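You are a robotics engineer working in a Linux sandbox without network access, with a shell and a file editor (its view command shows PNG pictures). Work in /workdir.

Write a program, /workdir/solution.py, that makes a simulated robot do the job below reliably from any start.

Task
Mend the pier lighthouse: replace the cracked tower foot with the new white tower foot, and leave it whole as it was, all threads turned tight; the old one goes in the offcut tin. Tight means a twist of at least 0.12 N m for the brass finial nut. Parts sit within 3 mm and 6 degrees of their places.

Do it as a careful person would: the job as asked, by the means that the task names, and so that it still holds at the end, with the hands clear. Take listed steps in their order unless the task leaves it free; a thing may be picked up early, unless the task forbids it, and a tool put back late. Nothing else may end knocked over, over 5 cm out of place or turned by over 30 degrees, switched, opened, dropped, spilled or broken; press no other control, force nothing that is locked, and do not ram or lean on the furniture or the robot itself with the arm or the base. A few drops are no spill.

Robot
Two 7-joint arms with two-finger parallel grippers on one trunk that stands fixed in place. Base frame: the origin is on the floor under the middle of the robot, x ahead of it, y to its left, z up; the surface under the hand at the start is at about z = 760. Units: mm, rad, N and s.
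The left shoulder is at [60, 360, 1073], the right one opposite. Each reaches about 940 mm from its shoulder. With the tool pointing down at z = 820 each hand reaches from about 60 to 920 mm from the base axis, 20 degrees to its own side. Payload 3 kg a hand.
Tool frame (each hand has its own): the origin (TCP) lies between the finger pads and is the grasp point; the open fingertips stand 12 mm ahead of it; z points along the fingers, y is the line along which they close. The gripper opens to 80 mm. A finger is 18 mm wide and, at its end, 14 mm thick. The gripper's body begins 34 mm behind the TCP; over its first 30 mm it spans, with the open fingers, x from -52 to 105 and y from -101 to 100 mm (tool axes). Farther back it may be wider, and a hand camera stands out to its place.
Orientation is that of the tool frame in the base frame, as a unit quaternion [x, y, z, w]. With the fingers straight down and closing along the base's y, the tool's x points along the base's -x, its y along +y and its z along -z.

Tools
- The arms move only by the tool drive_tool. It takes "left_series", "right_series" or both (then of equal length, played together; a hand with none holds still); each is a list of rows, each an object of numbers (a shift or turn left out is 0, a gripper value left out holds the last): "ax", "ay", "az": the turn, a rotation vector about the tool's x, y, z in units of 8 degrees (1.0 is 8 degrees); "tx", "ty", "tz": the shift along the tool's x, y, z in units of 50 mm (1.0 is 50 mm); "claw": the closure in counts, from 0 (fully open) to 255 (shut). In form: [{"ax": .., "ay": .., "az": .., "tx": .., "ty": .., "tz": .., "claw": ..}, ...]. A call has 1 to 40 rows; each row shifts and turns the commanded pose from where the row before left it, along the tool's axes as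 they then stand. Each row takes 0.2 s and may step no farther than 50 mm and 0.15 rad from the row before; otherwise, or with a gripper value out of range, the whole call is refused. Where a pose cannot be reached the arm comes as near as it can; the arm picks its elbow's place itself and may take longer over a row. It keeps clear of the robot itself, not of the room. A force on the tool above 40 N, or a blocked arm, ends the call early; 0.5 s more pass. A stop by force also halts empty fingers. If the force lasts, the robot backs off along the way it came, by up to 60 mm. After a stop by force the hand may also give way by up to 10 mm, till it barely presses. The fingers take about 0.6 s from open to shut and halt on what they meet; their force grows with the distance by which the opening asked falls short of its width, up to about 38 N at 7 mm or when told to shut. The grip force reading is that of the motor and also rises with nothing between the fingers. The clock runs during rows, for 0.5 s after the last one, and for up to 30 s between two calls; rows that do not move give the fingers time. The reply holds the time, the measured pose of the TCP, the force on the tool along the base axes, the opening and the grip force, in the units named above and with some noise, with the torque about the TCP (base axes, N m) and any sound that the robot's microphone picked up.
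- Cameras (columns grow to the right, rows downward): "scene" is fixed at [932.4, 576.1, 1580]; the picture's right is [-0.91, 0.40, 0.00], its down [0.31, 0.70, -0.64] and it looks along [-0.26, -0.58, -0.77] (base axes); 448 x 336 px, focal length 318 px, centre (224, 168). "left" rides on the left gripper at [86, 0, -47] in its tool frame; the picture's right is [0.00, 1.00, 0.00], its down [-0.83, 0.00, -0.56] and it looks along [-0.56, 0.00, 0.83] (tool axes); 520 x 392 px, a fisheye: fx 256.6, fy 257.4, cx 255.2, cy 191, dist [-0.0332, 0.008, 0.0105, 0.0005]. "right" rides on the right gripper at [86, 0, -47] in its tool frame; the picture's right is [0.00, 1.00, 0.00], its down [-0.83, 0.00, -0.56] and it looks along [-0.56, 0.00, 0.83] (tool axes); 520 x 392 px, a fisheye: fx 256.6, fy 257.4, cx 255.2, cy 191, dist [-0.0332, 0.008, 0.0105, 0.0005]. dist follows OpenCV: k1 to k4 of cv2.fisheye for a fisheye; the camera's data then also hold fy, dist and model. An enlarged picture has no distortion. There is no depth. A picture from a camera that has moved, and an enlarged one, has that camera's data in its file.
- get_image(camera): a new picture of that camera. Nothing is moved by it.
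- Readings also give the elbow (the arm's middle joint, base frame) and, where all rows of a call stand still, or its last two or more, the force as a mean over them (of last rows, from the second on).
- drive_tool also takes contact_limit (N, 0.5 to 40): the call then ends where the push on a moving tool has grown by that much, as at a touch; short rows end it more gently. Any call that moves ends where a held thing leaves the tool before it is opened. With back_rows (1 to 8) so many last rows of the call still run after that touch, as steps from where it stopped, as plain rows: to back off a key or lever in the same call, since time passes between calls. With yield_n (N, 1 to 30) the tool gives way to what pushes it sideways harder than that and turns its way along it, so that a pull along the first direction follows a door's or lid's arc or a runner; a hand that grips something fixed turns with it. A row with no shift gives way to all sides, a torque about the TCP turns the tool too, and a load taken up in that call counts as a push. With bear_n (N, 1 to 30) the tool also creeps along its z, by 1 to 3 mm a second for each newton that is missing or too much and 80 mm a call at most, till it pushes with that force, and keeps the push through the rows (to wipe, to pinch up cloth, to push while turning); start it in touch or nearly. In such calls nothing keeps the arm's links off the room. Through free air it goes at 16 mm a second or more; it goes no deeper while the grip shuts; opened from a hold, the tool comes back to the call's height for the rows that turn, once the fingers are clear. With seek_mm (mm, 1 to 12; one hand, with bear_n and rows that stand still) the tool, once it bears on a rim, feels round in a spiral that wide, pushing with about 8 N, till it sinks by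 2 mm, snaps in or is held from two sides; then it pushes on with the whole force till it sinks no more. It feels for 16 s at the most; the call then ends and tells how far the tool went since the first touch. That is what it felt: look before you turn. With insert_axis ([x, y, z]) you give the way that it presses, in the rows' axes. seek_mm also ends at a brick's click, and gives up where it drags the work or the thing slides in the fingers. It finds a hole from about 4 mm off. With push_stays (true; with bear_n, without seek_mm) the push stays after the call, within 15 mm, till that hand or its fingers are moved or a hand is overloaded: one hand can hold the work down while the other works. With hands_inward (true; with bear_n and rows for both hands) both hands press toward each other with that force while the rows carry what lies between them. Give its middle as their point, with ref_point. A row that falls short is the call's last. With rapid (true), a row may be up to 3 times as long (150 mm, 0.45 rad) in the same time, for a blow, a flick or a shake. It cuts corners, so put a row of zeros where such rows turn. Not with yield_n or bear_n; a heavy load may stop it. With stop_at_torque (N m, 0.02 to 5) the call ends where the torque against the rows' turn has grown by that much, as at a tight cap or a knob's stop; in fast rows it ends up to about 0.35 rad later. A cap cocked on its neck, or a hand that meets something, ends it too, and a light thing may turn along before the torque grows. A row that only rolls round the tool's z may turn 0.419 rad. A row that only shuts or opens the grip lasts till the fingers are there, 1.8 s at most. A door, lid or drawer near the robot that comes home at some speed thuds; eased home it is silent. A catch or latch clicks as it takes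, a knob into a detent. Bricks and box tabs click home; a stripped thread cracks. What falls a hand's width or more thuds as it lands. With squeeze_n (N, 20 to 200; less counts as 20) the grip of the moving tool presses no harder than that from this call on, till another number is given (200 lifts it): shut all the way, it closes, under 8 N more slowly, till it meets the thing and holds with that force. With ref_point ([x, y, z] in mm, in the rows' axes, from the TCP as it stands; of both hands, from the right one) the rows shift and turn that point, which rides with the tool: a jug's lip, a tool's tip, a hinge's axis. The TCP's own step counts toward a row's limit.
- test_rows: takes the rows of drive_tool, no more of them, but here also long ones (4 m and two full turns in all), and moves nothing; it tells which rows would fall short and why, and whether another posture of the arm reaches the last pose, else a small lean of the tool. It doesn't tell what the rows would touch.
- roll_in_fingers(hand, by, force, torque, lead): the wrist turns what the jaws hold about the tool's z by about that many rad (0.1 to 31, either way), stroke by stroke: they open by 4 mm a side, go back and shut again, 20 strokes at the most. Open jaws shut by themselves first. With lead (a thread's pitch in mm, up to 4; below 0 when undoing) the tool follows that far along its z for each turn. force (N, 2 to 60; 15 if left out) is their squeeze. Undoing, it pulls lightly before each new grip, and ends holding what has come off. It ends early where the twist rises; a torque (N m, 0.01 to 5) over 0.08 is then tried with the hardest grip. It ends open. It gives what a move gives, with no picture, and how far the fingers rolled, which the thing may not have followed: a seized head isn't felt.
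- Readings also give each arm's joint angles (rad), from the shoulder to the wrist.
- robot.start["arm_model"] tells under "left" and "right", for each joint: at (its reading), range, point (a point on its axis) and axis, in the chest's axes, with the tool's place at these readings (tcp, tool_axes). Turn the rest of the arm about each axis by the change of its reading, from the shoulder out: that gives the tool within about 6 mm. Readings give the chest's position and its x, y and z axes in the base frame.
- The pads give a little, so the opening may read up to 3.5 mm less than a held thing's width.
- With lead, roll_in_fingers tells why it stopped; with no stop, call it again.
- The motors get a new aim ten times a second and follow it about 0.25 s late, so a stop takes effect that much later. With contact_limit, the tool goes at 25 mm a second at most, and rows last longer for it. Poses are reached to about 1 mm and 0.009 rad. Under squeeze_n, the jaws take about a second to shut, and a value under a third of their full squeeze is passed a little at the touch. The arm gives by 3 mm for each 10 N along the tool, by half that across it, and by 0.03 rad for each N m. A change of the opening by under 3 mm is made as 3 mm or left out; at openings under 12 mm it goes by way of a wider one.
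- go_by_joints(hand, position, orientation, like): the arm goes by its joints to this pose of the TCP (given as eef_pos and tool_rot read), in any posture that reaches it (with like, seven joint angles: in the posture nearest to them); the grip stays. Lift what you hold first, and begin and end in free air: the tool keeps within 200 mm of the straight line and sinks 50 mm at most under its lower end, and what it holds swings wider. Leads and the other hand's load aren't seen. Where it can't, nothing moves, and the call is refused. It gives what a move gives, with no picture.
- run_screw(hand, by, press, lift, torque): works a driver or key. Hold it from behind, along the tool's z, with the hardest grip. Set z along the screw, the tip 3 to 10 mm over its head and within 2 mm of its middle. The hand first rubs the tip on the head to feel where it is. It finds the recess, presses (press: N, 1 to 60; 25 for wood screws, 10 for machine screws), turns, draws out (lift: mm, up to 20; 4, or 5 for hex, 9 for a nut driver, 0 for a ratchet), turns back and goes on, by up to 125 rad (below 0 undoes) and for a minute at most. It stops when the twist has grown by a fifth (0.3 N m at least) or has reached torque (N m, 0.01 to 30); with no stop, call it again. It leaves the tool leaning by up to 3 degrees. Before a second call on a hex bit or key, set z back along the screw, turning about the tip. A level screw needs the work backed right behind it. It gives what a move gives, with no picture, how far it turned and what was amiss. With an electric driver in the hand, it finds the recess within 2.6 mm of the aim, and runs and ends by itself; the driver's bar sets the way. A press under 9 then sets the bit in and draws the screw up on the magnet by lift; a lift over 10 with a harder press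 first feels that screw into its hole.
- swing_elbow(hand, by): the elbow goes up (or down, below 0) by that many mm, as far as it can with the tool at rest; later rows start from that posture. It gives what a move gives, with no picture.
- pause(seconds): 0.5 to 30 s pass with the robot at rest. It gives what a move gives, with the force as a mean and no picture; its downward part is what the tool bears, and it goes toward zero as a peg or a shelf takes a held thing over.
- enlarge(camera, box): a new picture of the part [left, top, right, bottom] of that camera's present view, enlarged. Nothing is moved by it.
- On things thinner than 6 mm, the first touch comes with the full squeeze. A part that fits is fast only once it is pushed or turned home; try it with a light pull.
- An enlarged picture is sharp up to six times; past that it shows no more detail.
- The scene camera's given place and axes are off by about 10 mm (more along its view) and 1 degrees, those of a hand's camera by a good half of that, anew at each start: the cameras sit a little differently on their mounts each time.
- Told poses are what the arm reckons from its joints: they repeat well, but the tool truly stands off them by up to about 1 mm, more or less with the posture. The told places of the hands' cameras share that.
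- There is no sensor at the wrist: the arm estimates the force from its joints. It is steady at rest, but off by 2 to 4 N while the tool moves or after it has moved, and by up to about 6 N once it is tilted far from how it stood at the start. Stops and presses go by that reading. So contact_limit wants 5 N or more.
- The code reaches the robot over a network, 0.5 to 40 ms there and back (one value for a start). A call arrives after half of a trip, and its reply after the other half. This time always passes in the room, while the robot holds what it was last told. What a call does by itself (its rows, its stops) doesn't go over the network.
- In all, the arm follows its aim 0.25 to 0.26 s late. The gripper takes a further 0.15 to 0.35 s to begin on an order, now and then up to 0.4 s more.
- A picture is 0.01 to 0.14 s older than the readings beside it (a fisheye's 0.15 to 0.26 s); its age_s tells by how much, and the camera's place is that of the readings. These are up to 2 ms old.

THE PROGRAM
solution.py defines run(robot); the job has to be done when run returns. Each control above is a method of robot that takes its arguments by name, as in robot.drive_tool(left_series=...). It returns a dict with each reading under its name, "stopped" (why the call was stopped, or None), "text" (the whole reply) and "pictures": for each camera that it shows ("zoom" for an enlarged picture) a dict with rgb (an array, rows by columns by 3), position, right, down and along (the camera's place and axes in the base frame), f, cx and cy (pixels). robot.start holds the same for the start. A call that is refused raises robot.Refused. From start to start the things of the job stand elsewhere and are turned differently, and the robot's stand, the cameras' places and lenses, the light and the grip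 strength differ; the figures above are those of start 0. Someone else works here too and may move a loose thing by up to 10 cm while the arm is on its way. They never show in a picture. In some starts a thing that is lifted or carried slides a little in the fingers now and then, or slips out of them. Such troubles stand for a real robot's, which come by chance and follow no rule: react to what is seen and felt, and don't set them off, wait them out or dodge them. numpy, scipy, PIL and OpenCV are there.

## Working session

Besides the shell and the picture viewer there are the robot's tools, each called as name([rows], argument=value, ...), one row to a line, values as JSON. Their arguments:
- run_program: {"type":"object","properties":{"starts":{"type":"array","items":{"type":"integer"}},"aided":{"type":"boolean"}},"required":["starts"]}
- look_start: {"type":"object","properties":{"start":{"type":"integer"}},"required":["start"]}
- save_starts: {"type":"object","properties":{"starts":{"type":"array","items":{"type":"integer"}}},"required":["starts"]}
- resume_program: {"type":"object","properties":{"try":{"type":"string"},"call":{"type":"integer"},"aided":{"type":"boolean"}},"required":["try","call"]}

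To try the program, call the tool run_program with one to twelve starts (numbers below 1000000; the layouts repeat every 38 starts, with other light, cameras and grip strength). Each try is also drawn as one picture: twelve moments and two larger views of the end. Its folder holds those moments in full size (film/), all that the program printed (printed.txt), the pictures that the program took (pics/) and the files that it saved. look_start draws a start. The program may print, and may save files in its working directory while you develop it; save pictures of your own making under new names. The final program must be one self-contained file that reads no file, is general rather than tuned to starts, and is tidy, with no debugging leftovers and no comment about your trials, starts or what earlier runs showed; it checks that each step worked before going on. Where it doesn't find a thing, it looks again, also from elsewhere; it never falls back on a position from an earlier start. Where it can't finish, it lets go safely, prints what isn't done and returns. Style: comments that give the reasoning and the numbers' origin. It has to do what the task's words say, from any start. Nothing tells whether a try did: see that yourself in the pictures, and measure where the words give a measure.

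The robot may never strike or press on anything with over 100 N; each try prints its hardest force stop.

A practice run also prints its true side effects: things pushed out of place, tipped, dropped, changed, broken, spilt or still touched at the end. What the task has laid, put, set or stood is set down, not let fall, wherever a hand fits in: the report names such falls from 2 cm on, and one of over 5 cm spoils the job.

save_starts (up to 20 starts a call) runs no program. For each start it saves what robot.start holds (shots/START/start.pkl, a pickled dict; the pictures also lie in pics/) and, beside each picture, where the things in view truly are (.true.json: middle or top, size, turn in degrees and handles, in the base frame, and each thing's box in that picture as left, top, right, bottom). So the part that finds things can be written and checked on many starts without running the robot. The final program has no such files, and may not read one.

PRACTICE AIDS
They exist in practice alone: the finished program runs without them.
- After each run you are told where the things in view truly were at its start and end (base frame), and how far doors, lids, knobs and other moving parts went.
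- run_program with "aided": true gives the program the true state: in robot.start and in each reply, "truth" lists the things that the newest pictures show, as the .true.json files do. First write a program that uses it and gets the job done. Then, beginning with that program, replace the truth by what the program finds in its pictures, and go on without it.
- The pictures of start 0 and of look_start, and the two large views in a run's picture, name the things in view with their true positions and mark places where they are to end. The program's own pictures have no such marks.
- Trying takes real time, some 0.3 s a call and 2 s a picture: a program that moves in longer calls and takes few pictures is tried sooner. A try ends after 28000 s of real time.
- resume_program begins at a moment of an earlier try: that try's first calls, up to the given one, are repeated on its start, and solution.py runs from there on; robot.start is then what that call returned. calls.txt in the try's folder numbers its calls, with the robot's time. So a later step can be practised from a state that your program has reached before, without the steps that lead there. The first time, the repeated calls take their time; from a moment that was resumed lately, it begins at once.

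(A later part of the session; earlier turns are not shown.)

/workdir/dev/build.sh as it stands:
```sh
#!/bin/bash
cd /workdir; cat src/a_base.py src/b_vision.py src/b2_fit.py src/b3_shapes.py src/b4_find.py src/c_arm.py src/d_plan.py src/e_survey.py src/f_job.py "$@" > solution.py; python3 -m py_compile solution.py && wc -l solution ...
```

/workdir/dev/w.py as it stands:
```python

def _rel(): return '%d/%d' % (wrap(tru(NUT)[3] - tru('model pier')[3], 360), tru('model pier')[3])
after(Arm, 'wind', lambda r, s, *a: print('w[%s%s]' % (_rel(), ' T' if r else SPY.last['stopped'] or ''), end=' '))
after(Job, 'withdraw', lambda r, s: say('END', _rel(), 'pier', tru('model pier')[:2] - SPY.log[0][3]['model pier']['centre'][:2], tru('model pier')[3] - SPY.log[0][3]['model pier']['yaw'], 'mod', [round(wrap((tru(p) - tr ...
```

run_program(starts=[4003,4005,4007,4009,4012,4015,4022,4027,4028,4029,4031,4036])

```text
start 4003: the program ran to its end; ended at 943 s after 616 calls; force stops 2, the hardest at 40 N; side effects: none; picture: runs/040_start4003/film.png
truly, at the start (base frame, mm): model pier middle [479.0, -100.0, 832.0], turned -105.0 degrees; white tower foot middle [555.0, 43.0, 778.0], turned -68.0 degrees; red tower top middle [479.0, -100.0, 833.0], turned -105.0 degrees; black gallery middle [479.0, -100.0, 856.0], turned -105.0 degrees; yellow lantern middle [479.0, -100.0, 869.0], turned -105.0 degrees; green roof middle [479.0, -100.0, 888.0], turned -105.0 degrees; brass finial nut middle [479.0, -100.0, 906.0], turned -105.0 degrees; cracked tower foot middle [479.0, -100.0, 800.0], turned -105.0 degrees; offcut tin top [600.0, -560.0, 761.0], turned -90.0 degrees; frigate hull middle [530.0, 190.0, 769.0], turned -93.0 degrees; destroyer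 hull middle [600.0, 200.0, 769.0], turned -78.0 degrees; cork sanding block middle [540.0, -400.0, 772.0], turned -82.0 degrees; middle table drawer middle [417.0, -30.0, 654.0], slid to 0.0 (shut 0.0, open 310.0); tiny jet middle [540.0, -228.0, 764.0], turned -90.0 degrees; spare runner middle [540.0, -230.0, 762.0], turned -90.0 degrees; tug hull middle [685.0, 200.0, 770.0], turned -85.0 degrees
truly, at the end (base frame, mm): model pier middle [480.0, -101.0, 832.0], turned -105.0 degrees; white tower foot middle [480.0, -101.0, 800.0], turned 75.0 degrees; red tower top middle [480.0, -101.0, 833.0], turned -105.0 degrees; black gallery middle [480.0, -101.0, 856.0], turned -105.0 degrees; yellow lantern middle [480.0, -101.0, 869.0], turned -105.0 degrees; green roof middle [480.0, -101.0, 888.0], turned -105.0 degrees; brass finial nut middle [480.0, -101.0, 906.0], turned -115.0 degrees; cracked tower foot middle [601.0, -559.0, 782.0], turned 160.0 degrees; offcut tin top [600.0, -560.0, 761.0], turned -90.0 degrees; cork sanding block middle [540.0, -400.0, 772.0], turned -82.0 degrees; blue detail brush middle [555.0, 419.0, 763.0], turned -93.0 degrees; dusting brush middle [515.0, -570.0, 776.0], turned -87.0 degrees; red paint brush middle [595.0, 429.0, 763.0], turned -86.0 degrees; offcut tin middle [600.0, -560.0, 774.0], turned -96.0 degrees; tiny jet middle [540.0, -228.0, 764.0], turned -90.0 degrees; spare runner middle [540.0, -230.0, 762.0], turned -90.0 degrees
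truly, parts that move: middle table drawer slides from 0 (shut) to 310 (open) mm: 0 at the start, 0 to 0 on the way, 0 at the end; kitchen scale tare button slides from 0 (shut) to 2 (open) mm: -0 at the start, -0 to -0 on the way, -0 at the end; left table drawer slides from 0 (shut) to 310 (open) mm: 0 at the start, 0 to 0 on the way, 0 at the end; dial turns from 0 (shut) to 355 (open) degrees: 0 at the start, 0 to 0 on the way, 0 at the end
Trying again: the finial nut has slid in the fingers.
The lighthouse is mended and the cracked foot is in the tin.

start 4005: the program ran to its end; ended at 952 s after 617 calls; force stops 0; side effects: none; picture: runs/040_start4005/film.png
truly, at the start (base frame, mm): model pier middle [457.0, -146.0, 832.0], turned -92.0 degrees; white tower foot middle [511.0, 24.0, 778.0], turned -77.0 degrees; red tower top middle [457.0, -146.0, 833.0], turned -92.0 degrees; black gallery middle [457.0, -146.0, 856.0], turned -92.0 degrees; yellow lantern middle [457.0, -146.0, 869.0], turned -92.0 degrees; green roof middle [457.0, -146.0, 888.0], turned -92.0 degrees; brass finial nut middle [457.0, -146.0, 906.0], turned -92.0 degrees; cracked tower foot middle [457.0, -146.0, 800.0], turned -92.0 degrees; offcut tin top [600.0, -560.0, 761.0], turned -90.0 degrees; frigate hull middle [530.0, 190.0, 769.0], turned -93.0 degrees; destroyer hull middle [600.0, 200.0, 769.0], turned -78.0 degrees; cork sanding block middle [540.0, -400.0, 772.0], turned -82.0 degrees; tiny jet middle [540.0, -228.0, 764.0], turned -90.0 degrees; spare runner middle [540.0, -230.0, 762.0], turned -90.0 degrees; tug hull middle [685.0, 200.0, 770.0], turned -85.0 degrees
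truly, at the end (base frame, mm): model pier middle [457.0, -146.0, 832.0], turned -92.0 degrees; white tower foot middle [457.0, -146.0, 800.0], turned 28.0 degrees; red tower top middle [457.0, -146.0, 833.0], turned -91.0 degrees; black gallery middle [457.0, -146.0, 856.0], turned -94.0 degrees; yellow lantern middle [457.0, -146.0, 869.0], turned -94.0 degrees; green roof middle [457.0, -146.0, 888.0], turned -94.0 degrees; brass finial nut middle [457.0, -146.0, 906.0], turned -94.0 degrees; cracked tower foot middle [600.0, -560.0, 782.0], turned -173.0 degrees; offcut tin top [600.0, -560.0, 761.0], turned -90.0 degrees; cork sanding block middle [540.0, -400.0, 772.0], turned -82.0 degrees; blue detail brush middle [555.0, 419.0, 763.0], turned -93.0 degrees; dusting brush middle [515.0, -570.0, 776.0], turned -87.0 degrees; red paint brush middle [595.0, 429.0, 763.0], turned -86.0 degrees; offcut tin middle [600.0, -560.0, 774.0], turned -96.0 degrees; tiny jet middle [540.0, -228.0, 764.0], turned -90.0 degrees; spare runner middle [540.0, -230.0, 762.0], turned -90.0 degrees
truly, parts that move: kitchen scale tare button slides from 0 (shut) to 2 (open) mm: -0 at the start, -0 to -0 on the way, -0 at the end; middle table drawer slides from 0 (shut) to 310 (open) mm: 0 at the start, 0 to 0 on the way, 0 at the end; booklet cover turns from 0 (shut) to 180 (open) degrees: -0 at the start, -0 to -0 on the way, -0 at the end; dial turns from 0 (shut) to 355 (open) degrees: 0 at the start, 0 to 0 on the way, 0 at the end; right table drawer slides from 0 (shut) to 310 (open) mm: 0 at the start, 0 to 0 on the way, 0 at the end
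Trying again: the cracked foot slipped out of the fingers.
Trying again: the finial nut wasn't where it had been.
The lighthouse is mended and the cracked foot is in the tin.

start 4007: the program ran to its end; ended at 1036 s after 662 calls; force stops 0; side effects: none; picture: runs/040_start4007/film.png
truly, at the start (base frame, mm): model pier middle [787.0, -186.0, 832.0], turned 145.0 degrees; white tower foot middle [925.0, -277.0, 778.0], turned 105.0 degrees; red tower top middle [787.0, -186.0, 833.0], turned 145.0 degrees; black gallery middle [787.0, -186.0, 856.0], turned 145.0 degrees; yellow lantern middle [787.0, -186.0, 869.0], turned 145.0 degrees; green roof middle [787.0, -186.0, 888.0], turned 145.0 degrees; brass finial nut middle [787.0, -186.0, 906.0], turned 145.0 degrees; cracked tower foot middle [787.0, -186.0, 800.0], turned 145.0 degrees; offcut tin top [850.0, 310.0, 761.0], turned 90.0 degrees; tiny mid-size delta jet middle [555.0, -309.0, 786.0], turned 90.0 degrees; tiny swept-wing attack jet middle [556.0, -278.0, 786.0], turned 89.0 degrees; tiny wide delta jet middle [601.0, -310.0, 768.0], turned 90.0 degrees; tiny radar housing middle [557.0, -321.0, 767.0], turned 90.0 degrees; aircraft sprue middle [576.0, -256.0, 778.0], turned 90.0 degrees; tiny short-winged fighter middle [602.0, -273.0, 768.0], turned 90.0 degrees; long dark runner middle [569.0, -284.0, 765.0], turned 90.0 degrees
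truly, at the end (base frame, mm): model pier middle [787.0, -186.0, 832.0], turned 145.0 degrees; white tower foot middle [788.0, -187.0, 800.0], turned 86.0 degrees; red tower top middle [787.0, -187.0, 833.0], turned 145.0 degrees; black gallery middle [787.0, -187.0, 856.0], turned 139.0 degrees; yellow lantern middle [787.0, -187.0, 869.0], turned 144.0 degrees; green roof middle [787.0, -187.0, 888.0], turned 138.0 degrees; brass finial nut middle [787.0, -186.0, 906.0], turned -136.0 degrees; cracked tower foot middle [849.0, 307.0, 782.0], turned -128.0 degrees; offcut tin top [850.0, 310.0, 761.0], turned 90.0 degrees; dial middle [580.0, 410.0, 808.0], turned to 0.0 degrees (shut 0.0, open 355.0); kitchen timer middle [580.0, 410.0, 777.0], turned 90.0 degrees; tiny mid-size delta jet middle [555.0, -309.0, 786.0], turned 90.0 degrees; model aircraft carrier middle [465.0, -204.0, 856.0], turned 90.0 degrees; wooden display base middle [450.0, -219.0, 775.0], turned 90.0 degrees; masking tape middle [600.0, 550.0, 772.0], turned 90.0 degrees; aircraft sprue middle [576.0, -256.0, 778.0], turned 90.0 degrees
truly, parts that move: dial turns from 0 (shut) to 355 (open) degrees: 0 at the start, 0 to 0 on the way, 0 at the end; kitchen scale tare button slides from 0 (shut) to 2 (open) mm: -0 at the start, -0 to -0 on the way, -0 at the end; booklet cover turns from 0 (shut) to 180 (open) degrees: -0 at the start, -0 to -0 on the way, -0 at the end
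Trying again: the cracked foot slipped out of the fingers.
The lighthouse is mended and the cracked foot is in the tin.

start 4009: the program ran to its end; ended at 929 s after 603 calls; force stops 0; side effects: none; picture: runs/040_start4009/film.png
truly, at the start (base frame, mm): model pier middle [473.0, -31.0, 832.0], turned -75.0 degrees; white tower foot middle [540.0, 5.0, 778.0], turned -88.0 degrees; red tower top middle [473.0, -31.0, 833.0], turned -75.0 degrees; black gallery middle [473.0, -31.0, 856.0], turned -75.0 degrees; yellow lantern middle [473.0, -31.0, 869.0], turned -75.0 degrees; green roof middle [473.0, -31.0, 888.0], turned -75.0 degrees; brass finial nut middle [473.0, -31.0, 906.0], turned -75.0 degrees; cracked tower foot middle [473.0, -31.0, 800.0], turned -75.0 degrees; offcut tin top [600.0, -560.0, 761.0], turned -90.0 degrees; frigate hull middle [530.0, 190.0, 769.0], turned -93.0 degrees; cork sanding block middle [540.0, -400.0, 772.0], turned -82.0 degrees; tiny jet middle [540.0, -228.0, 764.0], turned -90.0 degrees; spare runner middle [540.0, -230.0, 762.0], turned -90.0 degrees; destroyer hull middle [600.0, 200.0, 769.0], turned -78.0 degrees; tug hull middle [685.0, 200.0, 770.0], turned -85.0 degrees; dusting brush middle [515.0, -570.0, 776.0], turned -87.0 degrees
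truly, at the end (base frame, mm): model pier middle [472.0, -31.0, 832.0], turned -75.0 degrees; white tower foot middle [472.0, -31.0, 800.0], turned 44.0 degrees; red tower top middle [473.0, -31.0, 833.0], turned -122.0 degrees; black gallery middle [473.0, -31.0, 856.0], turned -77.0 degrees; yellow lantern middle [473.0, -31.0, 869.0], turned -79.0 degrees; green roof middle [472.0, -31.0, 888.0], turned -78.0 degrees; brass finial nut middle [472.0, -31.0, 906.0], turned -18.0 degrees; cracked tower foot middle [601.0, -559.0, 782.0], turned -67.0 degrees; offcut tin top [600.0, -560.0, 761.0], turned -90.0 degrees; cork sanding block middle [540.0, -400.0, 772.0], turned -82.0 degrees; blue detail brush middle [555.0, 419.0, 763.0], turned -93.0 degrees; dusting brush middle [515.0, -570.0, 776.0], turned -87.0 degrees; red paint brush middle [595.0, 429.0, 763.0], turned -86.0 degrees; offcut tin middle [600.0, -560.0, 774.0], turned -96.0 degrees; tiny jet middle [540.0, -228.0, 764.0], turned -90.0 degrees; spare runner middle [540.0, -230.0, 762.0], turned -90.0 degrees
truly, parts that move: kitchen scale tare button slides from 0 (shut) to 2 (open) mm: -0 at the start, -0 to -0 on the way, -0 at the end; middle table drawer slides from 0 (shut) to 310 (open) mm: 0 at the start, 0 to 0 on the way, 0 at the end; right table drawer slides from 0 (shut) to 310 (open) mm: 0 at the start, 0 to 0 on the way, 0 at the end; dial turns from 0 (shut) to 355 (open) degrees: 0 at the start, 0 to 0 on the way, 0 at the end
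Trying again: the lantern wasn't where it had been.
The lighthouse is mended and the cracked foot is in the tin.

start 4012: the program ran to its end; ended at 927 s after 594 calls; force stops 0; side effects: none; picture: runs/040_start4012/film.png
truly, at the start (base frame, mm): model pier middle [541.0, -105.0, 832.0], turned -57.0 degrees; white tower foot middle [574.0, -31.0, 778.0], turned -97.0 degrees; red tower top middle [541.0, -105.0, 833.0], turned -57.0 degrees; black gallery middle [541.0, -105.0, 856.0], turned -57.0 degrees; yellow lantern middle [541.0, -105.0, 869.0], turned -57.0 degrees; green roof middle [541.0, -105.0, 888.0], turned -57.0 degrees; brass finial nut middle [541.0, -105.0, 906.0], turned -57.0 degrees; cracked tower foot middle [541.0, -105.0, 800.0], turned -57.0 degrees; offcut tin top [650.0, -610.0, 761.0], turned -90.0 degrees; frigate hull middle [580.0, 140.0, 769.0], turned -93.0 degrees; destroyer hull middle [650.0, 150.0, 769.0], turned -78.0 degrees; tiny jet middle [590.0, -278.0, 764.0], turned -90.0 degrees; spare runner middle [590.0, -280.0, 762.0], turned -90.0 degrees; cork sanding block middle [590.0, -450.0, 772.0], turned -82.0 degrees; middle table drawer middle [467.0, -80.0, 654.0], slid to 0.0 (shut 0.0, open 310.0)
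truly, at the end (base frame, mm): model pier middle [542.0, -105.0, 832.0], turned -57.0 degrees; white tower foot middle [542.0, -104.0, 800.0], turned -58.0 degrees; red tower top middle [541.0, -104.0, 833.0], turned -56.0 degrees; black gallery middle [541.0, -104.0, 856.0], turned -57.0 degrees; yellow lantern middle [541.0, -104.0, 869.0], turned -60.0 degrees; green roof middle [541.0, -104.0, 888.0], turned -65.0 degrees; brass finial nut middle [542.0, -105.0, 906.0], turned 44.0 degrees; cracked tower foot middle [650.0, -609.0, 782.0], turned -154.0 degrees; offcut tin top [650.0, -610.0, 761.0], turned -90.0 degrees; cork sanding block middle [590.0, -450.0, 772.0], turned -82.0 degrees; blue detail brush middle [605.0, 369.0, 763.0], turned -93.0 degrees; tiny jet middle [590.0, -278.0, 764.0], turned -90.0 degrees; spare runner middle [590.0, -280.0, 762.0], turned -90.0 degrees; red paint brush middle [645.0, 379.0, 763.0], turned -86.0 degrees; dusting brush middle [565.0, -620.0, 776.0], turned -87.0 degrees
truly, parts that move: middle table drawer slides from 0 (shut) to 310 (open) mm: 0 at the start, 0 to 0 on the way, 0 at the end; right table drawer slides from 0 (shut) to 310 (open) mm: 0 at the start, 0 to 0 on the way, 0 at the end; kitchen scale tare button slides from 0 (shut) to 2 (open) mm: -0 at the start, -0 to -0 on the way, -0 at the end; left table drawer slides from 0 (shut) to 310 (open) mm: 0 at the start, 0 to 0 on the way, 0 at the end; dial turns from 0 (shut) to 355 (open) degrees: 0 at the start, 0 to 0 on the way, 0 at the end
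Trying again: the red tower top wasn't where it had been.
The lighthouse is mended and the cracked foot is in the tin.

start 4015: the program ran to its end; ended at 867 s after 557 calls; force stops 0; side effects: none; picture: runs/040_start4015/film.png
truly, at the start (base frame, mm): model pier middle [432.0, -187.0, 832.0], turned -128.0 degrees; white tower foot middle [581.0, -99.0, 778.0], turned -116.0 degrees; red tower top middle [432.0, -187.0, 833.0], turned -128.0 degrees; black gallery middle [432.0, -187.0, 856.0], turned -128.0 degrees; yellow lantern middle [432.0, -187.0, 869.0], turned -128.0 degrees; green roof middle [432.0, -187.0, 888.0], turned -128.0 degrees; brass finial nut middle [432.0, -187.0, 906.0], turned -128.0 degrees; cracked tower foot middle [432.0, -187.0, 800.0], turned -128.0 degrees; offcut tin top [650.0, -610.0, 761.0], turned -90.0 degrees; frigate hull middle [580.0, 140.0, 769.0], turned -93.0 degrees; cork sanding block middle [590.0, -450.0, 772.0], turned -82.0 degrees; destroyer hull middle [650.0, 150.0, 769.0], turned -78.0 degrees; tiny jet middle [590.0, -278.0, 764.0], turned -90.0 degrees; spare runner middle [590.0, -280.0, 762.0], turned -90.0 degrees; tug hull middle [735.0, 150.0, 770.0], turned -85.0 degrees; dusting brush middle [565.0, -620.0, 776.0], turned -87.0 degrees
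truly, at the end (base frame, mm): model pier middle [431.0, -187.0, 832.0], turned -128.0 degrees; white tower foot middle [431.0, -187.0, 800.0], turned -128.0 degrees; red tower top middle [431.0, -186.0, 833.0], turned -143.0 degrees; black gallery middle [431.0, -186.0, 856.0], turned -150.0 degrees; yellow lantern middle [431.0, -186.0, 869.0], turned -128.0 degrees; green roof middle [431.0, -186.0, 888.0], turned -128.0 degrees; brass finial nut middle [431.0, -187.0, 906.0], turned -120.0 degrees; cracked tower foot middle [651.0, -611.0, 782.0], turned -42.0 degrees; offcut tin top [650.0, -610.0, 761.0], turned -90.0 degrees; cork sanding block middle [590.0, -450.0, 772.0], turned -82.0 degrees; blue detail brush middle [605.0, 369.0, 763.0], turned -93.0 degrees; tiny jet middle [590.0, -278.0, 764.0], turned -90.0 degrees; spare runner middle [590.0, -280.0, 762.0], turned -90.0 degrees; red paint brush middle [645.0, 379.0, 763.0], turned -86.0 degrees; dusting brush middle [565.0, -620.0, 776.0], turned -87.0 degrees
truly, parts that move: middle table drawer slides from 0 (shut) to 310 (open) mm: 0 at the start, 0 to 0 on the way, 0 at the end; right table drawer slides from 0 (shut) to 310 (open) mm: 0 at the start, 0 to 0 on the way, 0 at the end; booklet cover turns from 0 (shut) to 180 (open) degrees: -0 at the start, -0 to -0 on the way, -0 at the end; dial turns from 0 (shut) to 355 (open) degrees: 0 at the start, 0 to 0 on the way, 0 at the end
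The lighthouse is mended and the cracked foot is in the tin.

start 4022: the program ran to its end; ended at 882 s after 566 calls; force stops 0; side effects: none; picture: runs/040_start4022/film.png
truly, at the start (base frame, mm): model pier middle [501.0, -91.0, 832.0], turned -105.0 degrees; white tower foot middle [555.0, 43.0, 778.0], turned -102.0 degrees; red tower top middle [501.0, -91.0, 833.0], turned -105.0 degrees; black gallery middle [501.0, -91.0, 856.0], turned -105.0 degrees; yellow lantern middle [501.0, -91.0, 869.0], turned -105.0 degrees; green roof middle [501.0, -91.0, 888.0], turned -105.0 degrees; brass finial nut middle [501.0, -91.0, 906.0], turned -105.0 degrees; cracked tower foot middle [501.0, -91.0, 800.0], turned -105.0 degrees; offcut tin top [600.0, -560.0, 761.0], turned -90.0 degrees; cork sanding block middle [540.0, -400.0, 772.0], turned -82.0 degrees; tiny jet middle [540.0, -228.0, 764.0], turned -90.0 degrees; spare runner middle [540.0, -230.0, 762.0], turned -90.0 degrees; offcut tin middle [600.0, -560.0, 774.0], turned -96.0 degrees; dusting brush middle [515.0, -570.0, 776.0], turned -87.0 degrees; destroyer hull middle [600.0, 200.0, 769.0], turned -78.0 degrees; tug hull middle [685.0, 200.0, 770.0], turned -85.0 degrees
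truly, at the end (base frame, mm): model pier middle [501.0, -90.0, 832.0], turned -106.0 degrees; white tower foot middle [501.0, -91.0, 800.0], turned -166.0 degrees; red tower top middle [501.0, -90.0, 833.0], turned -105.0 degrees; black gallery middle [501.0, -90.0, 856.0], turned -105.0 degrees; yellow lantern middle [501.0, -90.0, 869.0], turned -105.0 degrees; green roof middle [501.0, -90.0, 888.0], turned -105.0 degrees; brass finial nut middle [501.0, -90.0, 906.0], turned -39.0 degrees; cracked tower foot middle [600.0, -560.0, 782.0], turned 175.0 degrees; offcut tin top [600.0, -560.0, 761.0], turned -90.0 degrees; cork sanding block middle [540.0, -400.0, 772.0], turned -82.0 degrees; blue detail brush middle [555.0, 419.0, 763.0], turned -93.0 degrees; dusting brush middle [515.0, -570.0, 776.0], turned -87.0 degrees; red paint brush middle [595.0, 429.0, 763.0], turned -86.0 degrees; offcut tin middle [600.0, -560.0, 774.0], turned -96.0 degrees; tiny jet middle [540.0, -228.0, 764.0], turned -90.0 degrees; spare runner middle [540.0, -230.0, 762.0], turned -90.0 degrees
truly, parts that move: kitchen scale tare button slides from 0 (shut) to 2 (open) mm: -0 at the start, -0 to -0 on the way, -0 at the end; booklet cover turns from 0 (shut) to 180 (open) degrees: -0 at the start, -0 to -0 on the way, -0 at the end; dial turns from 0 (shut) to 355 (open) degrees: 0 at the start, 0 to 0 on the way, 0 at the end
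The lighthouse is mended and the cracked foot is in the tin.

start 4027: the program ran to its end; ended at 1054 s after 673 calls; force stops 0; side effects: none; picture: runs/040_start4027/film.png
truly, at the start (base frame, mm): model pier middle [801.0, -138.0, 832.0], turned 152.0 degrees; white tower foot middle [947.0, -214.0, 778.0], turned 113.0 degrees; red tower top middle [801.0, -138.0, 833.0], turned 152.0 degrees; black gallery middle [801.0, -138.0, 856.0], turned 152.0 degrees; yellow lantern middle [801.0, -138.0, 869.0], turned 152.0 degrees; green roof middle [801.0, -138.0, 888.0], turned 152.0 degrees; brass finial nut middle [801.0, -138.0, 906.0], turned 152.0 degrees; cracked tower foot middle [801.0, -138.0, 800.0], turned 152.0 degrees; offcut tin top [850.0, 310.0, 761.0], turned 90.0 degrees; model submarine middle [481.0, -15.0, 859.0], turned 93.0 degrees; model aircraft carrier middle [465.0, -204.0, 856.0], turned 90.0 degrees; tiny swept-wing attack jet middle [556.0, -278.0, 786.0], turned 89.0 degrees; tiny wide-winged bomber middle [553.0, -220.0, 788.0], turned 90.0 degrees; tiny mid-size delta jet middle [555.0, -309.0, 786.0], turned 90.0 degrees; booklet cover middle [636.0, 70.0, 763.0], turned to -0.0 degrees (shut 0.0, open 180.0); instruction booklet middle [636.0, 70.0, 761.0], turned 89.0 degrees
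truly, at the end (base frame, mm): model pier middle [802.0, -137.0, 832.0], turned 152.0 degrees; white tower foot middle [802.0, -138.0, 800.0], turned 92.0 degrees; red tower top middle [802.0, -138.0, 833.0], turned 151.0 degrees; black gallery middle [802.0, -138.0, 856.0], turned 151.0 degrees; yellow lantern middle [802.0, -138.0, 869.0], turned 104.0 degrees; green roof middle [802.0, -137.0, 888.0], turned 143.0 degrees; brass finial nut middle [802.0, -137.0, 906.0], turned -110.0 degrees; cracked tower foot middle [849.0, 308.0, 782.0], turned -81.0 degrees; offcut tin top [850.0, 310.0, 761.0], turned 90.0 degrees; dial middle [580.0, 410.0, 808.0], turned to 0.0 degrees (shut 0.0, open 355.0); kitchen timer middle [580.0, 410.0, 777.0], turned 90.0 degrees; tiny mid-size delta jet middle [555.0, -309.0, 786.0], turned 90.0 degrees; model aircraft carrier middle [465.0, -204.0, 856.0], turned 90.0 degrees; wooden display base middle [450.0, -219.0, 775.0], turned 90.0 degrees; masking tape middle [600.0, 550.0, 772.0], turned 90.0 degrees; aircraft sprue middle [576.0, -256.0, 778.0], turned 90.0 degrees
truly, parts that move: booklet cover turns from 0 (shut) to 180 (open) degrees: -0 at the start, -0 to -0 on the way, -0 at the end; dial turns from 0 (shut) to 355 (open) degrees: 0 at the start, 0 to 0 on the way, 0 at the end; middle table drawer slides from 0 (shut) to 310 (open) mm: 0 at the start, 0 to 0 on the way, 0 at the end
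Trying again: the cracked foot had to be brought into the open.
The lighthouse is mended and the cracked foot is in the tin.

start 4028: the program ran to its end; ended at 1007 s after 647 calls; force stops 0; side effects: none; picture: runs/040_start4028/film.png
truly, at the start (base frame, mm): model pier middle [761.0, -169.0, 832.0], turned 135.0 degrees; white tower foot middle [915.0, -247.0, 778.0], turned 110.0 degrees; red tower top middle [761.0, -169.0, 833.0], turned 135.0 degrees; black gallery middle [761.0, -169.0, 856.0], turned 135.0 degrees; yellow lantern middle [761.0, -169.0, 869.0], turned 135.0 degrees; green roof middle [761.0, -169.0, 888.0], turned 135.0 degrees; brass finial nut middle [761.0, -169.0, 906.0], turned 135.0 degrees; cracked tower foot middle [761.0, -169.0, 800.0], turned 135.0 degrees; offcut tin top [850.0, 310.0, 761.0], turned 90.0 degrees; tiny mid-size delta jet middle [555.0, -309.0, 786.0], turned 90.0 degrees; tiny swept-wing attack jet middle [556.0, -278.0, 786.0], turned 89.0 degrees; tiny wide delta jet middle [601.0, -310.0, 768.0], turned 90.0 degrees; aircraft sprue middle [576.0, -256.0, 778.0], turned 90.0 degrees; tiny short-winged fighter middle [602.0, -273.0, 768.0], turned 90.0 degrees; tiny wide-winged bomber middle [553.0, -220.0, 788.0], turned 90.0 degrees; long dark runner middle [569.0, -284.0, 765.0], turned 90.0 degrees
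truly, at the end (base frame, mm): model pier middle [761.0, -170.0, 832.0], turned 135.0 degrees; white tower foot middle [761.0, -170.0, 800.0], turned 15.0 degrees; red tower top middle [761.0, -170.0, 833.0], turned 135.0 degrees; black gallery middle [761.0, -170.0, 856.0], turned 135.0 degrees; yellow lantern middle [761.0, -170.0, 869.0], turned 135.0 degrees; green roof middle [761.0, -170.0, 888.0], turned 148.0 degrees; brass finial nut middle [761.0, -170.0, 906.0], turned -165.0 degrees; cracked tower foot middle [850.0, 307.0, 782.0], turned -139.0 degrees; offcut tin top [850.0, 310.0, 761.0], turned 90.0 degrees; dial middle [580.0, 410.0, 808.0], turned to 0.0 degrees (shut 0.0, open 355.0); kitchen timer middle [580.0, 410.0, 777.0], turned 90.0 degrees; tiny mid-size delta jet middle [555.0, -309.0, 786.0], turned 90.0 degrees; model aircraft carrier middle [465.0, -204.0, 856.0], turned 90.0 degrees; tiny swept-wing attack jet middle [556.0, -278.0, 786.0], turned 89.0 degrees; wooden display base middle [450.0, -219.0, 775.0], turned 90.0 degrees; masking tape middle [600.0, 550.0, 772.0], turned 90.0 degrees
truly, parts that move: dial turns from 0 (shut) to 355 (open) degrees: 0 at the start, 0 to 0 on the way, 0 at the end; kitchen scale tare button slides from 0 (shut) to 2 (open) mm: -0 at the start, -0 to -0 on the way, -0 at the end; booklet cover turns from 0 (shut) to 180 (open) degrees: -0 at the start, -0 to -0 on the way, -0 at the end
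The lighthouse is mended and the cracked foot is in the tin.

start 4029: the program ran to its end; ended at 876 s after 561 calls; force stops 0; side effects: none; picture: runs/040_start4029/film.png
truly, at the start (base frame, mm): model pier middle [693.0, -62.0, 832.0], turned -87.0 degrees; white tower foot middle [595.0, 4.0, 778.0], turned -55.0 degrees; red tower top middle [693.0, -62.0, 833.0], turned -87.0 degrees; black gallery middle [693.0, -62.0, 856.0], turned -87.0 degrees; yellow lantern middle [693.0, -62.0, 869.0], turned -87.0 degrees; green roof middle [693.0, -62.0, 888.0], turned -87.0 degrees; brass finial nut middle [693.0, -62.0, 906.0], turned -87.0 degrees; cracked tower foot middle [693.0, -62.0, 800.0], turned -87.0 degrees; offcut tin top [650.0, -560.0, 761.0], turned -90.0 degrees; destroyer hull middle [650.0, 200.0, 769.0], turned -78.0 degrees; frigate hull middle [580.0, 190.0, 769.0], turned -93.0 degrees; tug hull middle [735.0, 200.0, 770.0], turned -85.0 degrees; cork sanding block middle [590.0, -400.0, 772.0], turned -82.0 degrees; kitchen scale tare button middle [734.0, 375.0, 779.0], slid to -0.0 (shut 0.0, open 2.0); tiny jet middle [590.0, -228.0, 764.0], turned -90.0 degrees; spare runner middle [590.0, -230.0, 762.0], turned -90.0 degrees
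truly, at the end (base frame, mm): model pier middle [694.0, -61.0, 832.0], turned -87.0 degrees; white tower foot middle [694.0, -61.0, 800.0], turned -28.0 degrees; red tower top middle [694.0, -62.0, 833.0], turned -104.0 degrees; black gallery middle [694.0, -61.0, 856.0], turned -83.0 degrees; yellow lantern middle [694.0, -62.0, 869.0], turned -88.0 degrees; green roof middle [694.0, -62.0, 888.0], turned -88.0 degrees; brass finial nut middle [694.0, -61.0, 906.0], turned -23.0 degrees; cracked tower foot middle [651.0, -559.0, 782.0], turned -164.0 degrees; offcut tin top [650.0, -560.0, 761.0], turned -90.0 degrees; cork sanding block middle [590.0, -400.0, 772.0], turned -82.0 degrees; blue detail brush middle [605.0, 419.0, 763.0], turned -93.0 degrees; dusting brush middle [565.0, -570.0, 776.0], turned -87.0 degrees; red paint brush middle [645.0, 429.0, 763.0], turned -86.0 degrees; offcut tin middle [650.0, -560.0, 774.0], turned -96.0 degrees; tiny jet middle [590.0, -228.0, 764.0], turned -90.0 degrees; spare runner middle [590.0, -230.0, 762.0], turned -90.0 degrees
truly, parts that move: kitchen scale tare button slides from 0 (shut) to 2 (open) mm: -0 at the start, -0 to -0 on the way, -0 at the end; booklet cover turns from 0 (shut) to 180 (open) degrees: -0 at the start, -0 to -0 on the way, -0 at the end; dial turns from 0 (shut) to 355 (open) degrees: 0 at the start, 0 to 0 on the way, 0 at the end
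The lighthouse is mended and the cracked foot is in the tin.

start 4031: the program ran to its end; ended at 920 s after 586 calls; force stops 0; side effects: none; picture: runs/040_start4031/film.png
truly, at the start (base frame, mm): model pier middle [473.0, -147.0, 832.0], turned -67.0 degrees; white tower foot middle [561.0, -113.0, 778.0], turned -100.0 degrees; red tower top middle [473.0, -147.0, 833.0], turned -67.0 degrees; black gallery middle [473.0, -147.0, 856.0], turned -67.0 degrees; yellow lantern middle [473.0, -147.0, 869.0], turned -67.0 degrees; green roof middle [473.0, -147.0, 888.0], turned -67.0 degrees; brass finial nut middle [473.0, -147.0, 906.0], turned -67.0 degrees; cracked tower foot middle [473.0, -147.0, 800.0], turned -67.0 degrees; offcut tin top [600.0, -660.0, 761.0], turned -90.0 degrees; frigate hull middle [530.0, 90.0, 769.0], turned -93.0 degrees; cork sanding block middle [540.0, -500.0, 772.0], turned -82.0 degrees; destroyer hull middle [600.0, 100.0, 769.0], turned -78.0 degrees; dusting brush middle [515.0, -670.0, 776.0], turned -87.0 degrees; tug hull middle [685.0, 100.0, 770.0], turned -85.0 degrees; tiny jet middle [540.0, -328.0, 764.0], turned -90.0 degrees; spare runner middle [540.0, -330.0, 762.0], turned -90.0 degrees
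truly, at the end (base frame, mm): model pier middle [473.0, -146.0, 832.0], turned -67.0 degrees; white tower foot middle [473.0, -147.0, 800.0], turned 173.0 degrees; red tower top middle [473.0, -147.0, 833.0], turned -142.0 degrees; black gallery middle [473.0, -147.0, 856.0], turned -134.0 degrees; yellow lantern middle [473.0, -147.0, 869.0], turned -67.0 degrees; green roof middle [472.0, -146.0, 888.0], turned -68.0 degrees; brass finial nut middle [473.0, -146.0, 906.0], turned -77.0 degrees; cracked tower foot middle [601.0, -659.0, 782.0], turned -57.0 degrees; offcut tin top [600.0, -660.0, 761.0], turned -90.0 degrees; cork sanding block middle [540.0, -500.0, 772.0], turned -82.0 degrees; tiny jet middle [540.0, -328.0, 764.0], turned -90.0 degrees; spare runner middle [540.0, -330.0, 762.0], turned -90.0 degrees; blue detail brush middle [555.0, 319.0, 763.0], turned -93.0 degrees; red paint brush middle [595.0, 329.0, 763.0], turned -86.0 degrees; dusting brush middle [515.0, -670.0, 776.0], turned -87.0 degrees; offcut tin middle [600.0, -660.0, 774.0], turned -96.0 degrees
truly, parts that move: middle table drawer slides from 0 (shut) to 310 (open) mm: 0 at the start, 0 to 0 on the way, 0 at the end; right table drawer slides from 0 (shut) to 310 (open) mm: 0 at the start, 0 to 0 on the way, 0 at the end; kitchen scale tare button slides from 0 (shut) to 2 (open) mm: -0 at the start, -0 to -0 on the way, -0 at the end; left table drawer slides from 0 (shut) to 310 (open) mm: 0 at the start, 0 to 0 on the way, 0 at the end; booklet cover turns from 0 (shut) to 180 (open) degrees: -0 at the start, -0 to -0 on the way, -0 at the end; dial turns from 0 (shut) to 355 (open) degrees: 0 at the start, 0 to 0 on the way, 0 at the end
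The lighthouse is mended and the cracked foot is in the tin.

start 4036: the program ran to its end; ended at 928 s after 587 calls; force stops 0; side effects: none; picture: runs/040_start4036/film.png
truly, at the start (base frame, mm): model pier middle [569.0, -85.0, 832.0], turned -128.0 degrees; white tower foot middle [653.0, -5.0, 778.0], turned -109.0 degrees; red tower top middle [569.0, -85.0, 833.0], turned -128.0 degrees; black gallery middle [569.0, -85.0, 856.0], turned -128.0 degrees; yellow lantern middle [569.0, -85.0, 869.0], turned -128.0 degrees; green roof middle [569.0, -85.0, 888.0], turned -128.0 degrees; brass finial nut middle [569.0, -85.0, 906.0], turned -128.0 degrees; cracked tower foot middle [569.0, -85.0, 800.0], turned -128.0 degrees; offcut tin top [700.0, -560.0, 761.0], turned -90.0 degrees; frigate hull middle [630.0, 190.0, 769.0], turned -93.0 degrees; destroyer hull middle [700.0, 200.0, 769.0], turned -78.0 degrees; tug hull middle [785.0, 200.0, 770.0], turned -85.0 degrees; cork sanding block middle [640.0, -400.0, 772.0], turned -82.0 degrees; tiny jet middle [640.0, -228.0, 764.0], turned -90.0 degrees; spare runner middle [640.0, -230.0, 762.0], turned -90.0 degrees; kitchen scale tare button middle [784.0, 375.0, 779.0], slid to -0.0 (shut 0.0, open 2.0)
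truly, at the end (base frame, mm): model pier middle [569.0, -85.0, 832.0], turned -128.0 degrees; white tower foot middle [569.0, -85.0, 800.0], turned -95.0 degrees; red tower top middle [569.0, -85.0, 833.0], turned -130.0 degrees; black gallery middle [569.0, -85.0, 856.0], turned -130.0 degrees; yellow lantern middle [569.0, -85.0, 869.0], turned -126.0 degrees; green roof middle [569.0, -85.0, 888.0], turned -127.0 degrees; brass finial nut middle [569.0, -85.0, 906.0], turned -64.0 degrees; cracked tower foot middle [699.0, -560.0, 782.0], turned 139.0 degrees; offcut tin top [700.0, -560.0, 761.0], turned -90.0 degrees; cork sanding block middle [640.0, -400.0, 772.0], turned -82.0 degrees; blue detail brush middle [655.0, 419.0, 763.0], turned -93.0 degrees; dusting brush middle [615.0, -570.0, 776.0], turned -87.0 degrees; red paint brush middle [695.0, 429.0, 763.0], turned -86.0 degrees
truly, parts that move: kitchen scale tare button slides from 0 (shut) to 2 (open) mm: -0 at the start, -0 to -0 on the way, -0 at the end; middle table drawer slides from 0 (shut) to 310 (open) mm: 0 at the start, 0 to 0 on the way, 0 at the end; right table drawer slides from 0 (shut) to 310 (open) mm: 0 at the start, 0 to 0 on the way, 0 at the end; left table drawer slides from 0 (shut) to 310 (open) mm: 0 at the start, 0 to 0 on the way, 0 at the end; dial turns from 0 (shut) to 355 (open) degrees: 0 at the start, 0 to 0 on the way, 0 at the end; booklet cover turns from 0 (shut) to 180 (open) degrees: -0 at the start, -0 to -0 on the way, -0 at the end
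Trying again: the gallery wasn't where it had been.
The lighthouse is mended and the cracked foot is in the tin.
```

```bash
cd /workdir; ls runs/040_start4003 runs/040_start4003/film; grep -v "drive_tool$\|enlarge$\|test_rows$" runs/040_start4003/calls.txt | head -40; ls runs/040_start4003/pics | grep png | tr '\n' ' ' | cut -c1-2500; sed -n '468,560p' runs/040_start4003/calls.txt | awk '{printf "%s:%s:%s ", $1,$2,substr($4,1,3)}'
```

```text
runs/040_start4003:
calls.txt
film
film.png
pics
printed.txt
solution.py

runs/040_start4003/film:
00_0s.png
01_42s.png
02_73s.png
03_109s.png
04_160s.png
05_232s.png
06_294s.png
07_408s.png
08_572s.png
09_745s.png
10_832s.png
11_943s.png
8 20.2 s get_image
35 60.7 s get_image
43 69.7 s get_image
243 364.5 s go_by_joints
453 671.3 s get_image
536 815.0 s roll_in_fingers
544 826.9 s roll_in_fingers
552 839.2 s roll_in_fingers
560 851.6 s roll_in_fingers
568 871.0 s roll_in_fingers
576 889.4 s roll_in_fingers
584 907.6 s roll_in_fingers
611 934.4 s get_image
000_left.png 000_right.png 000_scene.png 010_right.png 013_zoom.png 020_zoom.png 025_zoom.png 030_zoom.png 034_zoom.png 043_right.png 045_zoom.png 052_right.png 055_zoom.png 062_zoom.png 070_zoom.png 076_zoom.png 081_zoom.png 089_zoom.png 098_zoom.png 106_zoom.png 115_zoom.png 123_zoom.png 131_zoom.png 139_zoom.png 147_zoom.png 155_zoom.png 162_zoom.png 176_zoom.png 185_zoom.png 203_zoom.png 211_zoom.png 228_zoom.png 236_zoom.png 253_zoom.png 260_zoom.png 292_zoom.png 300_zoom.png 312_zoom.png 320_zoom.png 328_zoom.png 338_zoom.png 349_zoom.png 356_zoom.png 367_zoom.png 377_zoom.png 385_zoom.png 395_zoom.png 405_zoom.png 413_zoom.png 423_zoom.png 434_zoom.png 441_zoom.png 454_zoom.png 464_zoom.png 471_zoom.png 482_zoom.png 493_zoom.png 501_right.png 503_zoom.png 509_zoom.png 519_zoom.png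 527_zoom.png 532_zoom.png 539_zoom.png 546_zoom.png 554_zoom.png 561_zoom.png 568_zoom.png 576_zoom.png 583_zoom.png 591_zoom.png 599_zoom.png 608_zoom.png 616_zoom.png 624_zoom.png 633_zoom.png 641_zoom.png 647_zoom.png 655_zoom.png 665_right.png 667_zoom.png 
468:701.1:dri 469:703.1:dri 470:703.9:dri 471:703.9:enl 472:706.4:dri 473:707.1:dri 474:709.0:dri 475:709.8:dri 476:710.9:dri 477:711.5:dri 478:711.6:enl 479:713.4:dri 480:714.6:dri 481:716.1:dri 482:716.8:dri 483:716.8:enl 484:718.7:dri 485:719.8:dri 486:724.1:dri 487:725.7:dri 488:728.8:dri 489:729.5:dri 490:729.5:enl 491:731.4:dri 492:732.5:dri 493:736.7:dri 494:738.6:dri 495:741.7:dri 496:742.4:dri 497:742.4:enl 498:744.2:dri 499:745.3:dri 500:749.6:dri 501:751.4:dri 502:754.5:dri 503:755.2:dri 504:755.2:enl 505:757.1:dri 506:758.2:dri 507:762.5:dri 508:764.1:dri 509:767.2:dri 510:767.9:dri 511:767.9:enl 512:770.0:dri 513:771.1:dri 514:775.3:dri 515:777.2:dri 516:780.3:dri 517:781.0:dri 518:781.0:enl 519:782.9:dri 520:784.2:dri 521:788.4:dri 522:790.3:dri 523:793.4:dri 524:794.1:dri 525:794.1:enl 526:796.0:dri 527:797.1:dri 528:801.3:dri 529:803.2:dri 530:805.1:dri 531:805.8:dri 532:805.8:enl 533:807.6:dri 534:808.7:dri 535:809.6:dri 536:815.0:rol 537:816.0:dri 538:816.9:dri 539:817.5:dri 540:817.5:enl 541:819.5:dri 542:820.6:dri 543:821.5:dri 544:826.9:rol 545:828.0:dri 546:828.9:dri 547:829.6:dri 548:829.6:enl 549:831.6:dri 550:832.9:dri 551:833.8:dri 552:839.2:rol 553:840.3:dri 554:841.2:dri 555:841.9:dri 556:842.0:enl 557:844.0:dri 558:845.2:dri 559:846.2:dri 560:851.6:rol 
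```

View /workdir/runs/040_start4003/film.png

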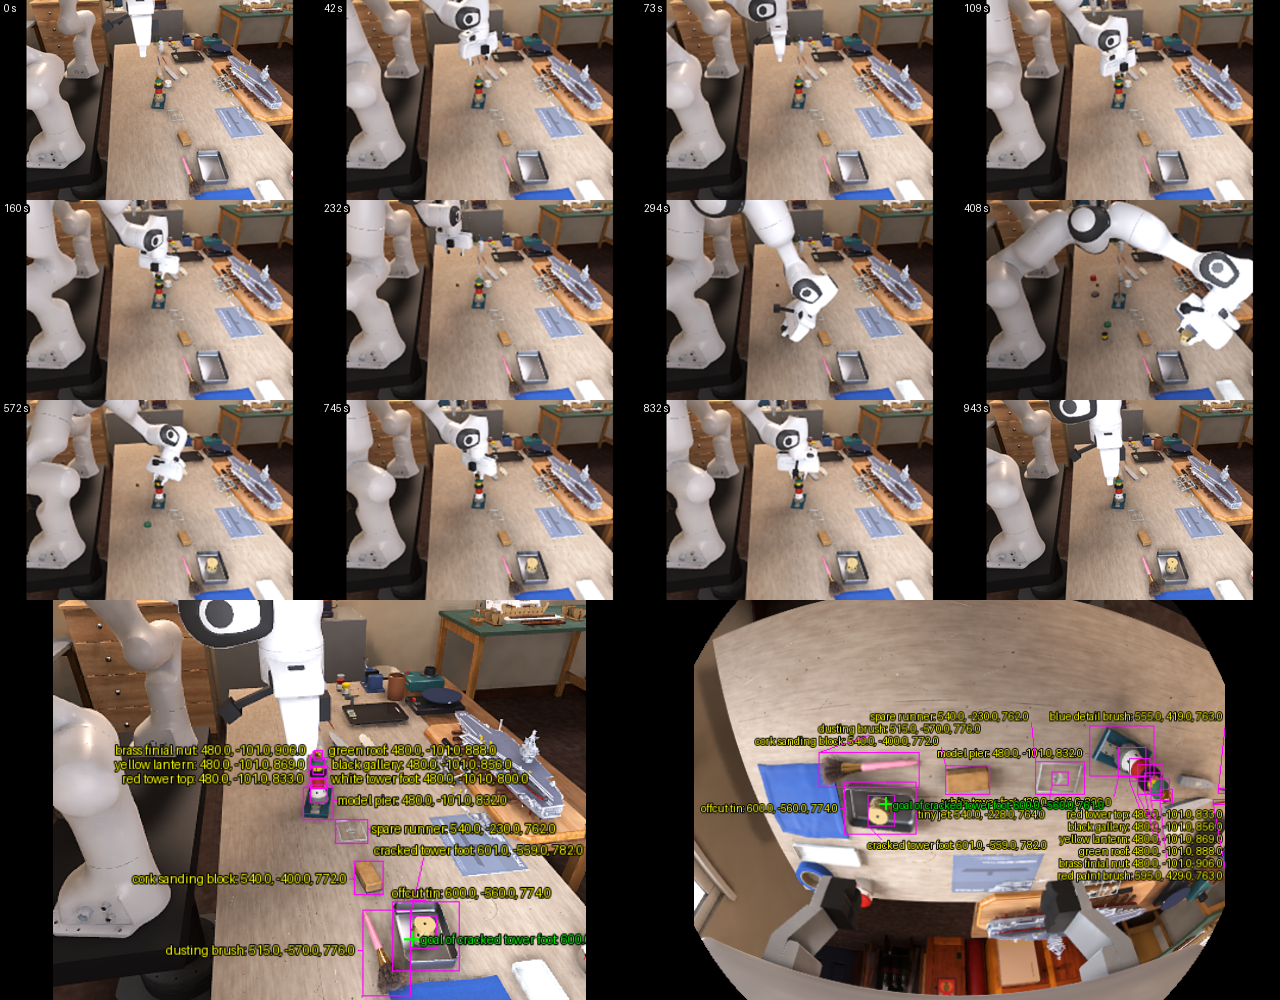

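```bash
cd /workdir && sed -n '222,262p' runs/040_start4003/calls.txt | awk '{printf "%s:%s:%s ", $1,$2,substr($4,1,3)}'; echo; grep -c go_by_joints runs/040_*/calls.txt; dev/build.sh dev/spy.py dev/w.py
```

```text
222:341.4:tes 223:343.5:dri 224:345.9:dri 225:346.6:dri 226:346.6:enl 227:348.2:dri 228:348.9:dri 229:353.2:dri 230:354.8:dri 231:356.7:dri 232:358.0:dri 233:358.0:tes 234:358.0:tes 235:358.0:tes 236:359.8:dri 237:359.8:tes 238:359.8:tes 239:359.8:tes 240:360.5:dri 241:360.5:tes 242:361.2:dri 243:364.5:go_ 244:364.5:tes 245:364.5:tes 246:365.4:tes 247:366.6:dri 248:373.6:dri 249:377.2:dri 250:377.9:dri 251:379.3:dri 252:380.2:dri 253:381.3:dri 254:382.0:dri 255:382.0:enl 256:383.2:dri 257:385.4:dri 258:385.4:tes 259:387.3:dri 260:389.0:dri 261:389.7:dri 262:389.7:enl 
runs/040_start4003/calls.txt:1
runs/040_start4005/calls.txt:0
runs/040_start4007/calls.txt:0
runs/040_start4009/calls.txt:0
runs/040_start4012/calls.txt:1
runs/040_start4015/calls.txt:0
runs/040_start4022/calls.txt:0
runs/040_start4027/calls.txt:0
runs/040_start4028/calls.txt:0
runs/040_start4029/calls.txt:1
runs/040_start4031/calls.txt:0
runs/040_start4036/calls.txt:0
1469 solution.py
```

run_program(starts=[4003], aided=true)

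```text
start 4003: the program ran to its end; ended at 917 s after 583 calls; force stops 0; side effects: none; picture: runs/041_start4003/film.png
truly, at the start (base frame, mm): model pier middle [479.0, -100.0, 832.0], turned -105.0 degrees; white tower foot middle [555.0, 43.0, 778.0], turned -68.0 degrees; red tower top middle [479.0, -100.0, 833.0], turned -105.0 degrees; black gallery middle [479.0, -100.0, 856.0], turned -105.0 degrees; yellow lantern middle [479.0, -100.0, 869.0], turned -105.0 degrees; green roof middle [479.0, -100.0, 888.0], turned -105.0 degrees; brass finial nut middle [479.0, -100.0, 906.0], turned -105.0 degrees; cracked tower foot middle [479.0, -100.0, 800.0], turned -105.0 degrees; offcut tin top [600.0, -560.0, 761.0], turned -90.0 degrees; frigate hull middle [530.0, 190.0, 769.0], turned -93.0 degrees; destroyer hull middle [600.0, 200.0, 769.0], turned -78.0 degrees; cork sanding block middle [540.0, -400.0, 772.0], turned -82.0 degrees; middle table drawer middle [417.0, -30.0, 654.0], slid to 0.0 (shut 0.0, open 310.0); tiny jet middle [540.0, -228.0, 764.0], turned -90.0 degrees; spare runner middle [540.0, -230.0, 762.0], turned -90.0 degrees; tug hull middle [685.0, 200.0, 770.0], turned -85.0 degrees
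truly, at the end (base frame, mm): model pier middle [480.0, -98.0, 832.0], turned -106.0 degrees; white tower foot middle [480.0, -99.0, 800.0], turned 74.0 degrees; red tower top middle [480.0, -98.0, 833.0], turned -106.0 degrees; black gallery middle [480.0, -98.0, 856.0], turned -106.0 degrees; yellow lantern middle [480.0, -98.0, 869.0], turned -106.0 degrees; green roof middle [480.0, -98.0, 888.0], turned -106.0 degrees; brass finial nut middle [480.0, -98.0, 906.0], turned -126.0 degrees; cracked tower foot middle [599.0, -560.0, 782.0], turned 10.0 degrees; offcut tin top [600.0, -560.0, 761.0], turned -90.0 degrees; cork sanding block middle [540.0, -400.0, 772.0], turned -82.0 degrees; blue detail brush middle [555.0, 419.0, 763.0], turned -93.0 degrees; dusting brush middle [515.0, -570.0, 776.0], turned -87.0 degrees; red paint brush middle [595.0, 429.0, 763.0], turned -86.0 degrees; offcut tin middle [600.0, -560.0, 774.0], turned -96.0 degrees; tiny jet middle [540.0, -228.0, 764.0], turned -90.0 degrees; spare runner middle [540.0, -230.0, 762.0], turned -90.0 degrees
truly, parts that move: middle table drawer slides from 0 (shut) to 310 (open) mm: 0 at the start, 0 to 0 on the way, 0 at the end; kitchen scale tare button slides from 0 (shut) to 2 (open) mm: -0 at the start, -0 to -0 on the way, -0 at the end; dial turns from 0 (shut) to 355 (open) degrees: 0 at the start, 0 to 0 on the way, 0 at the end
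```

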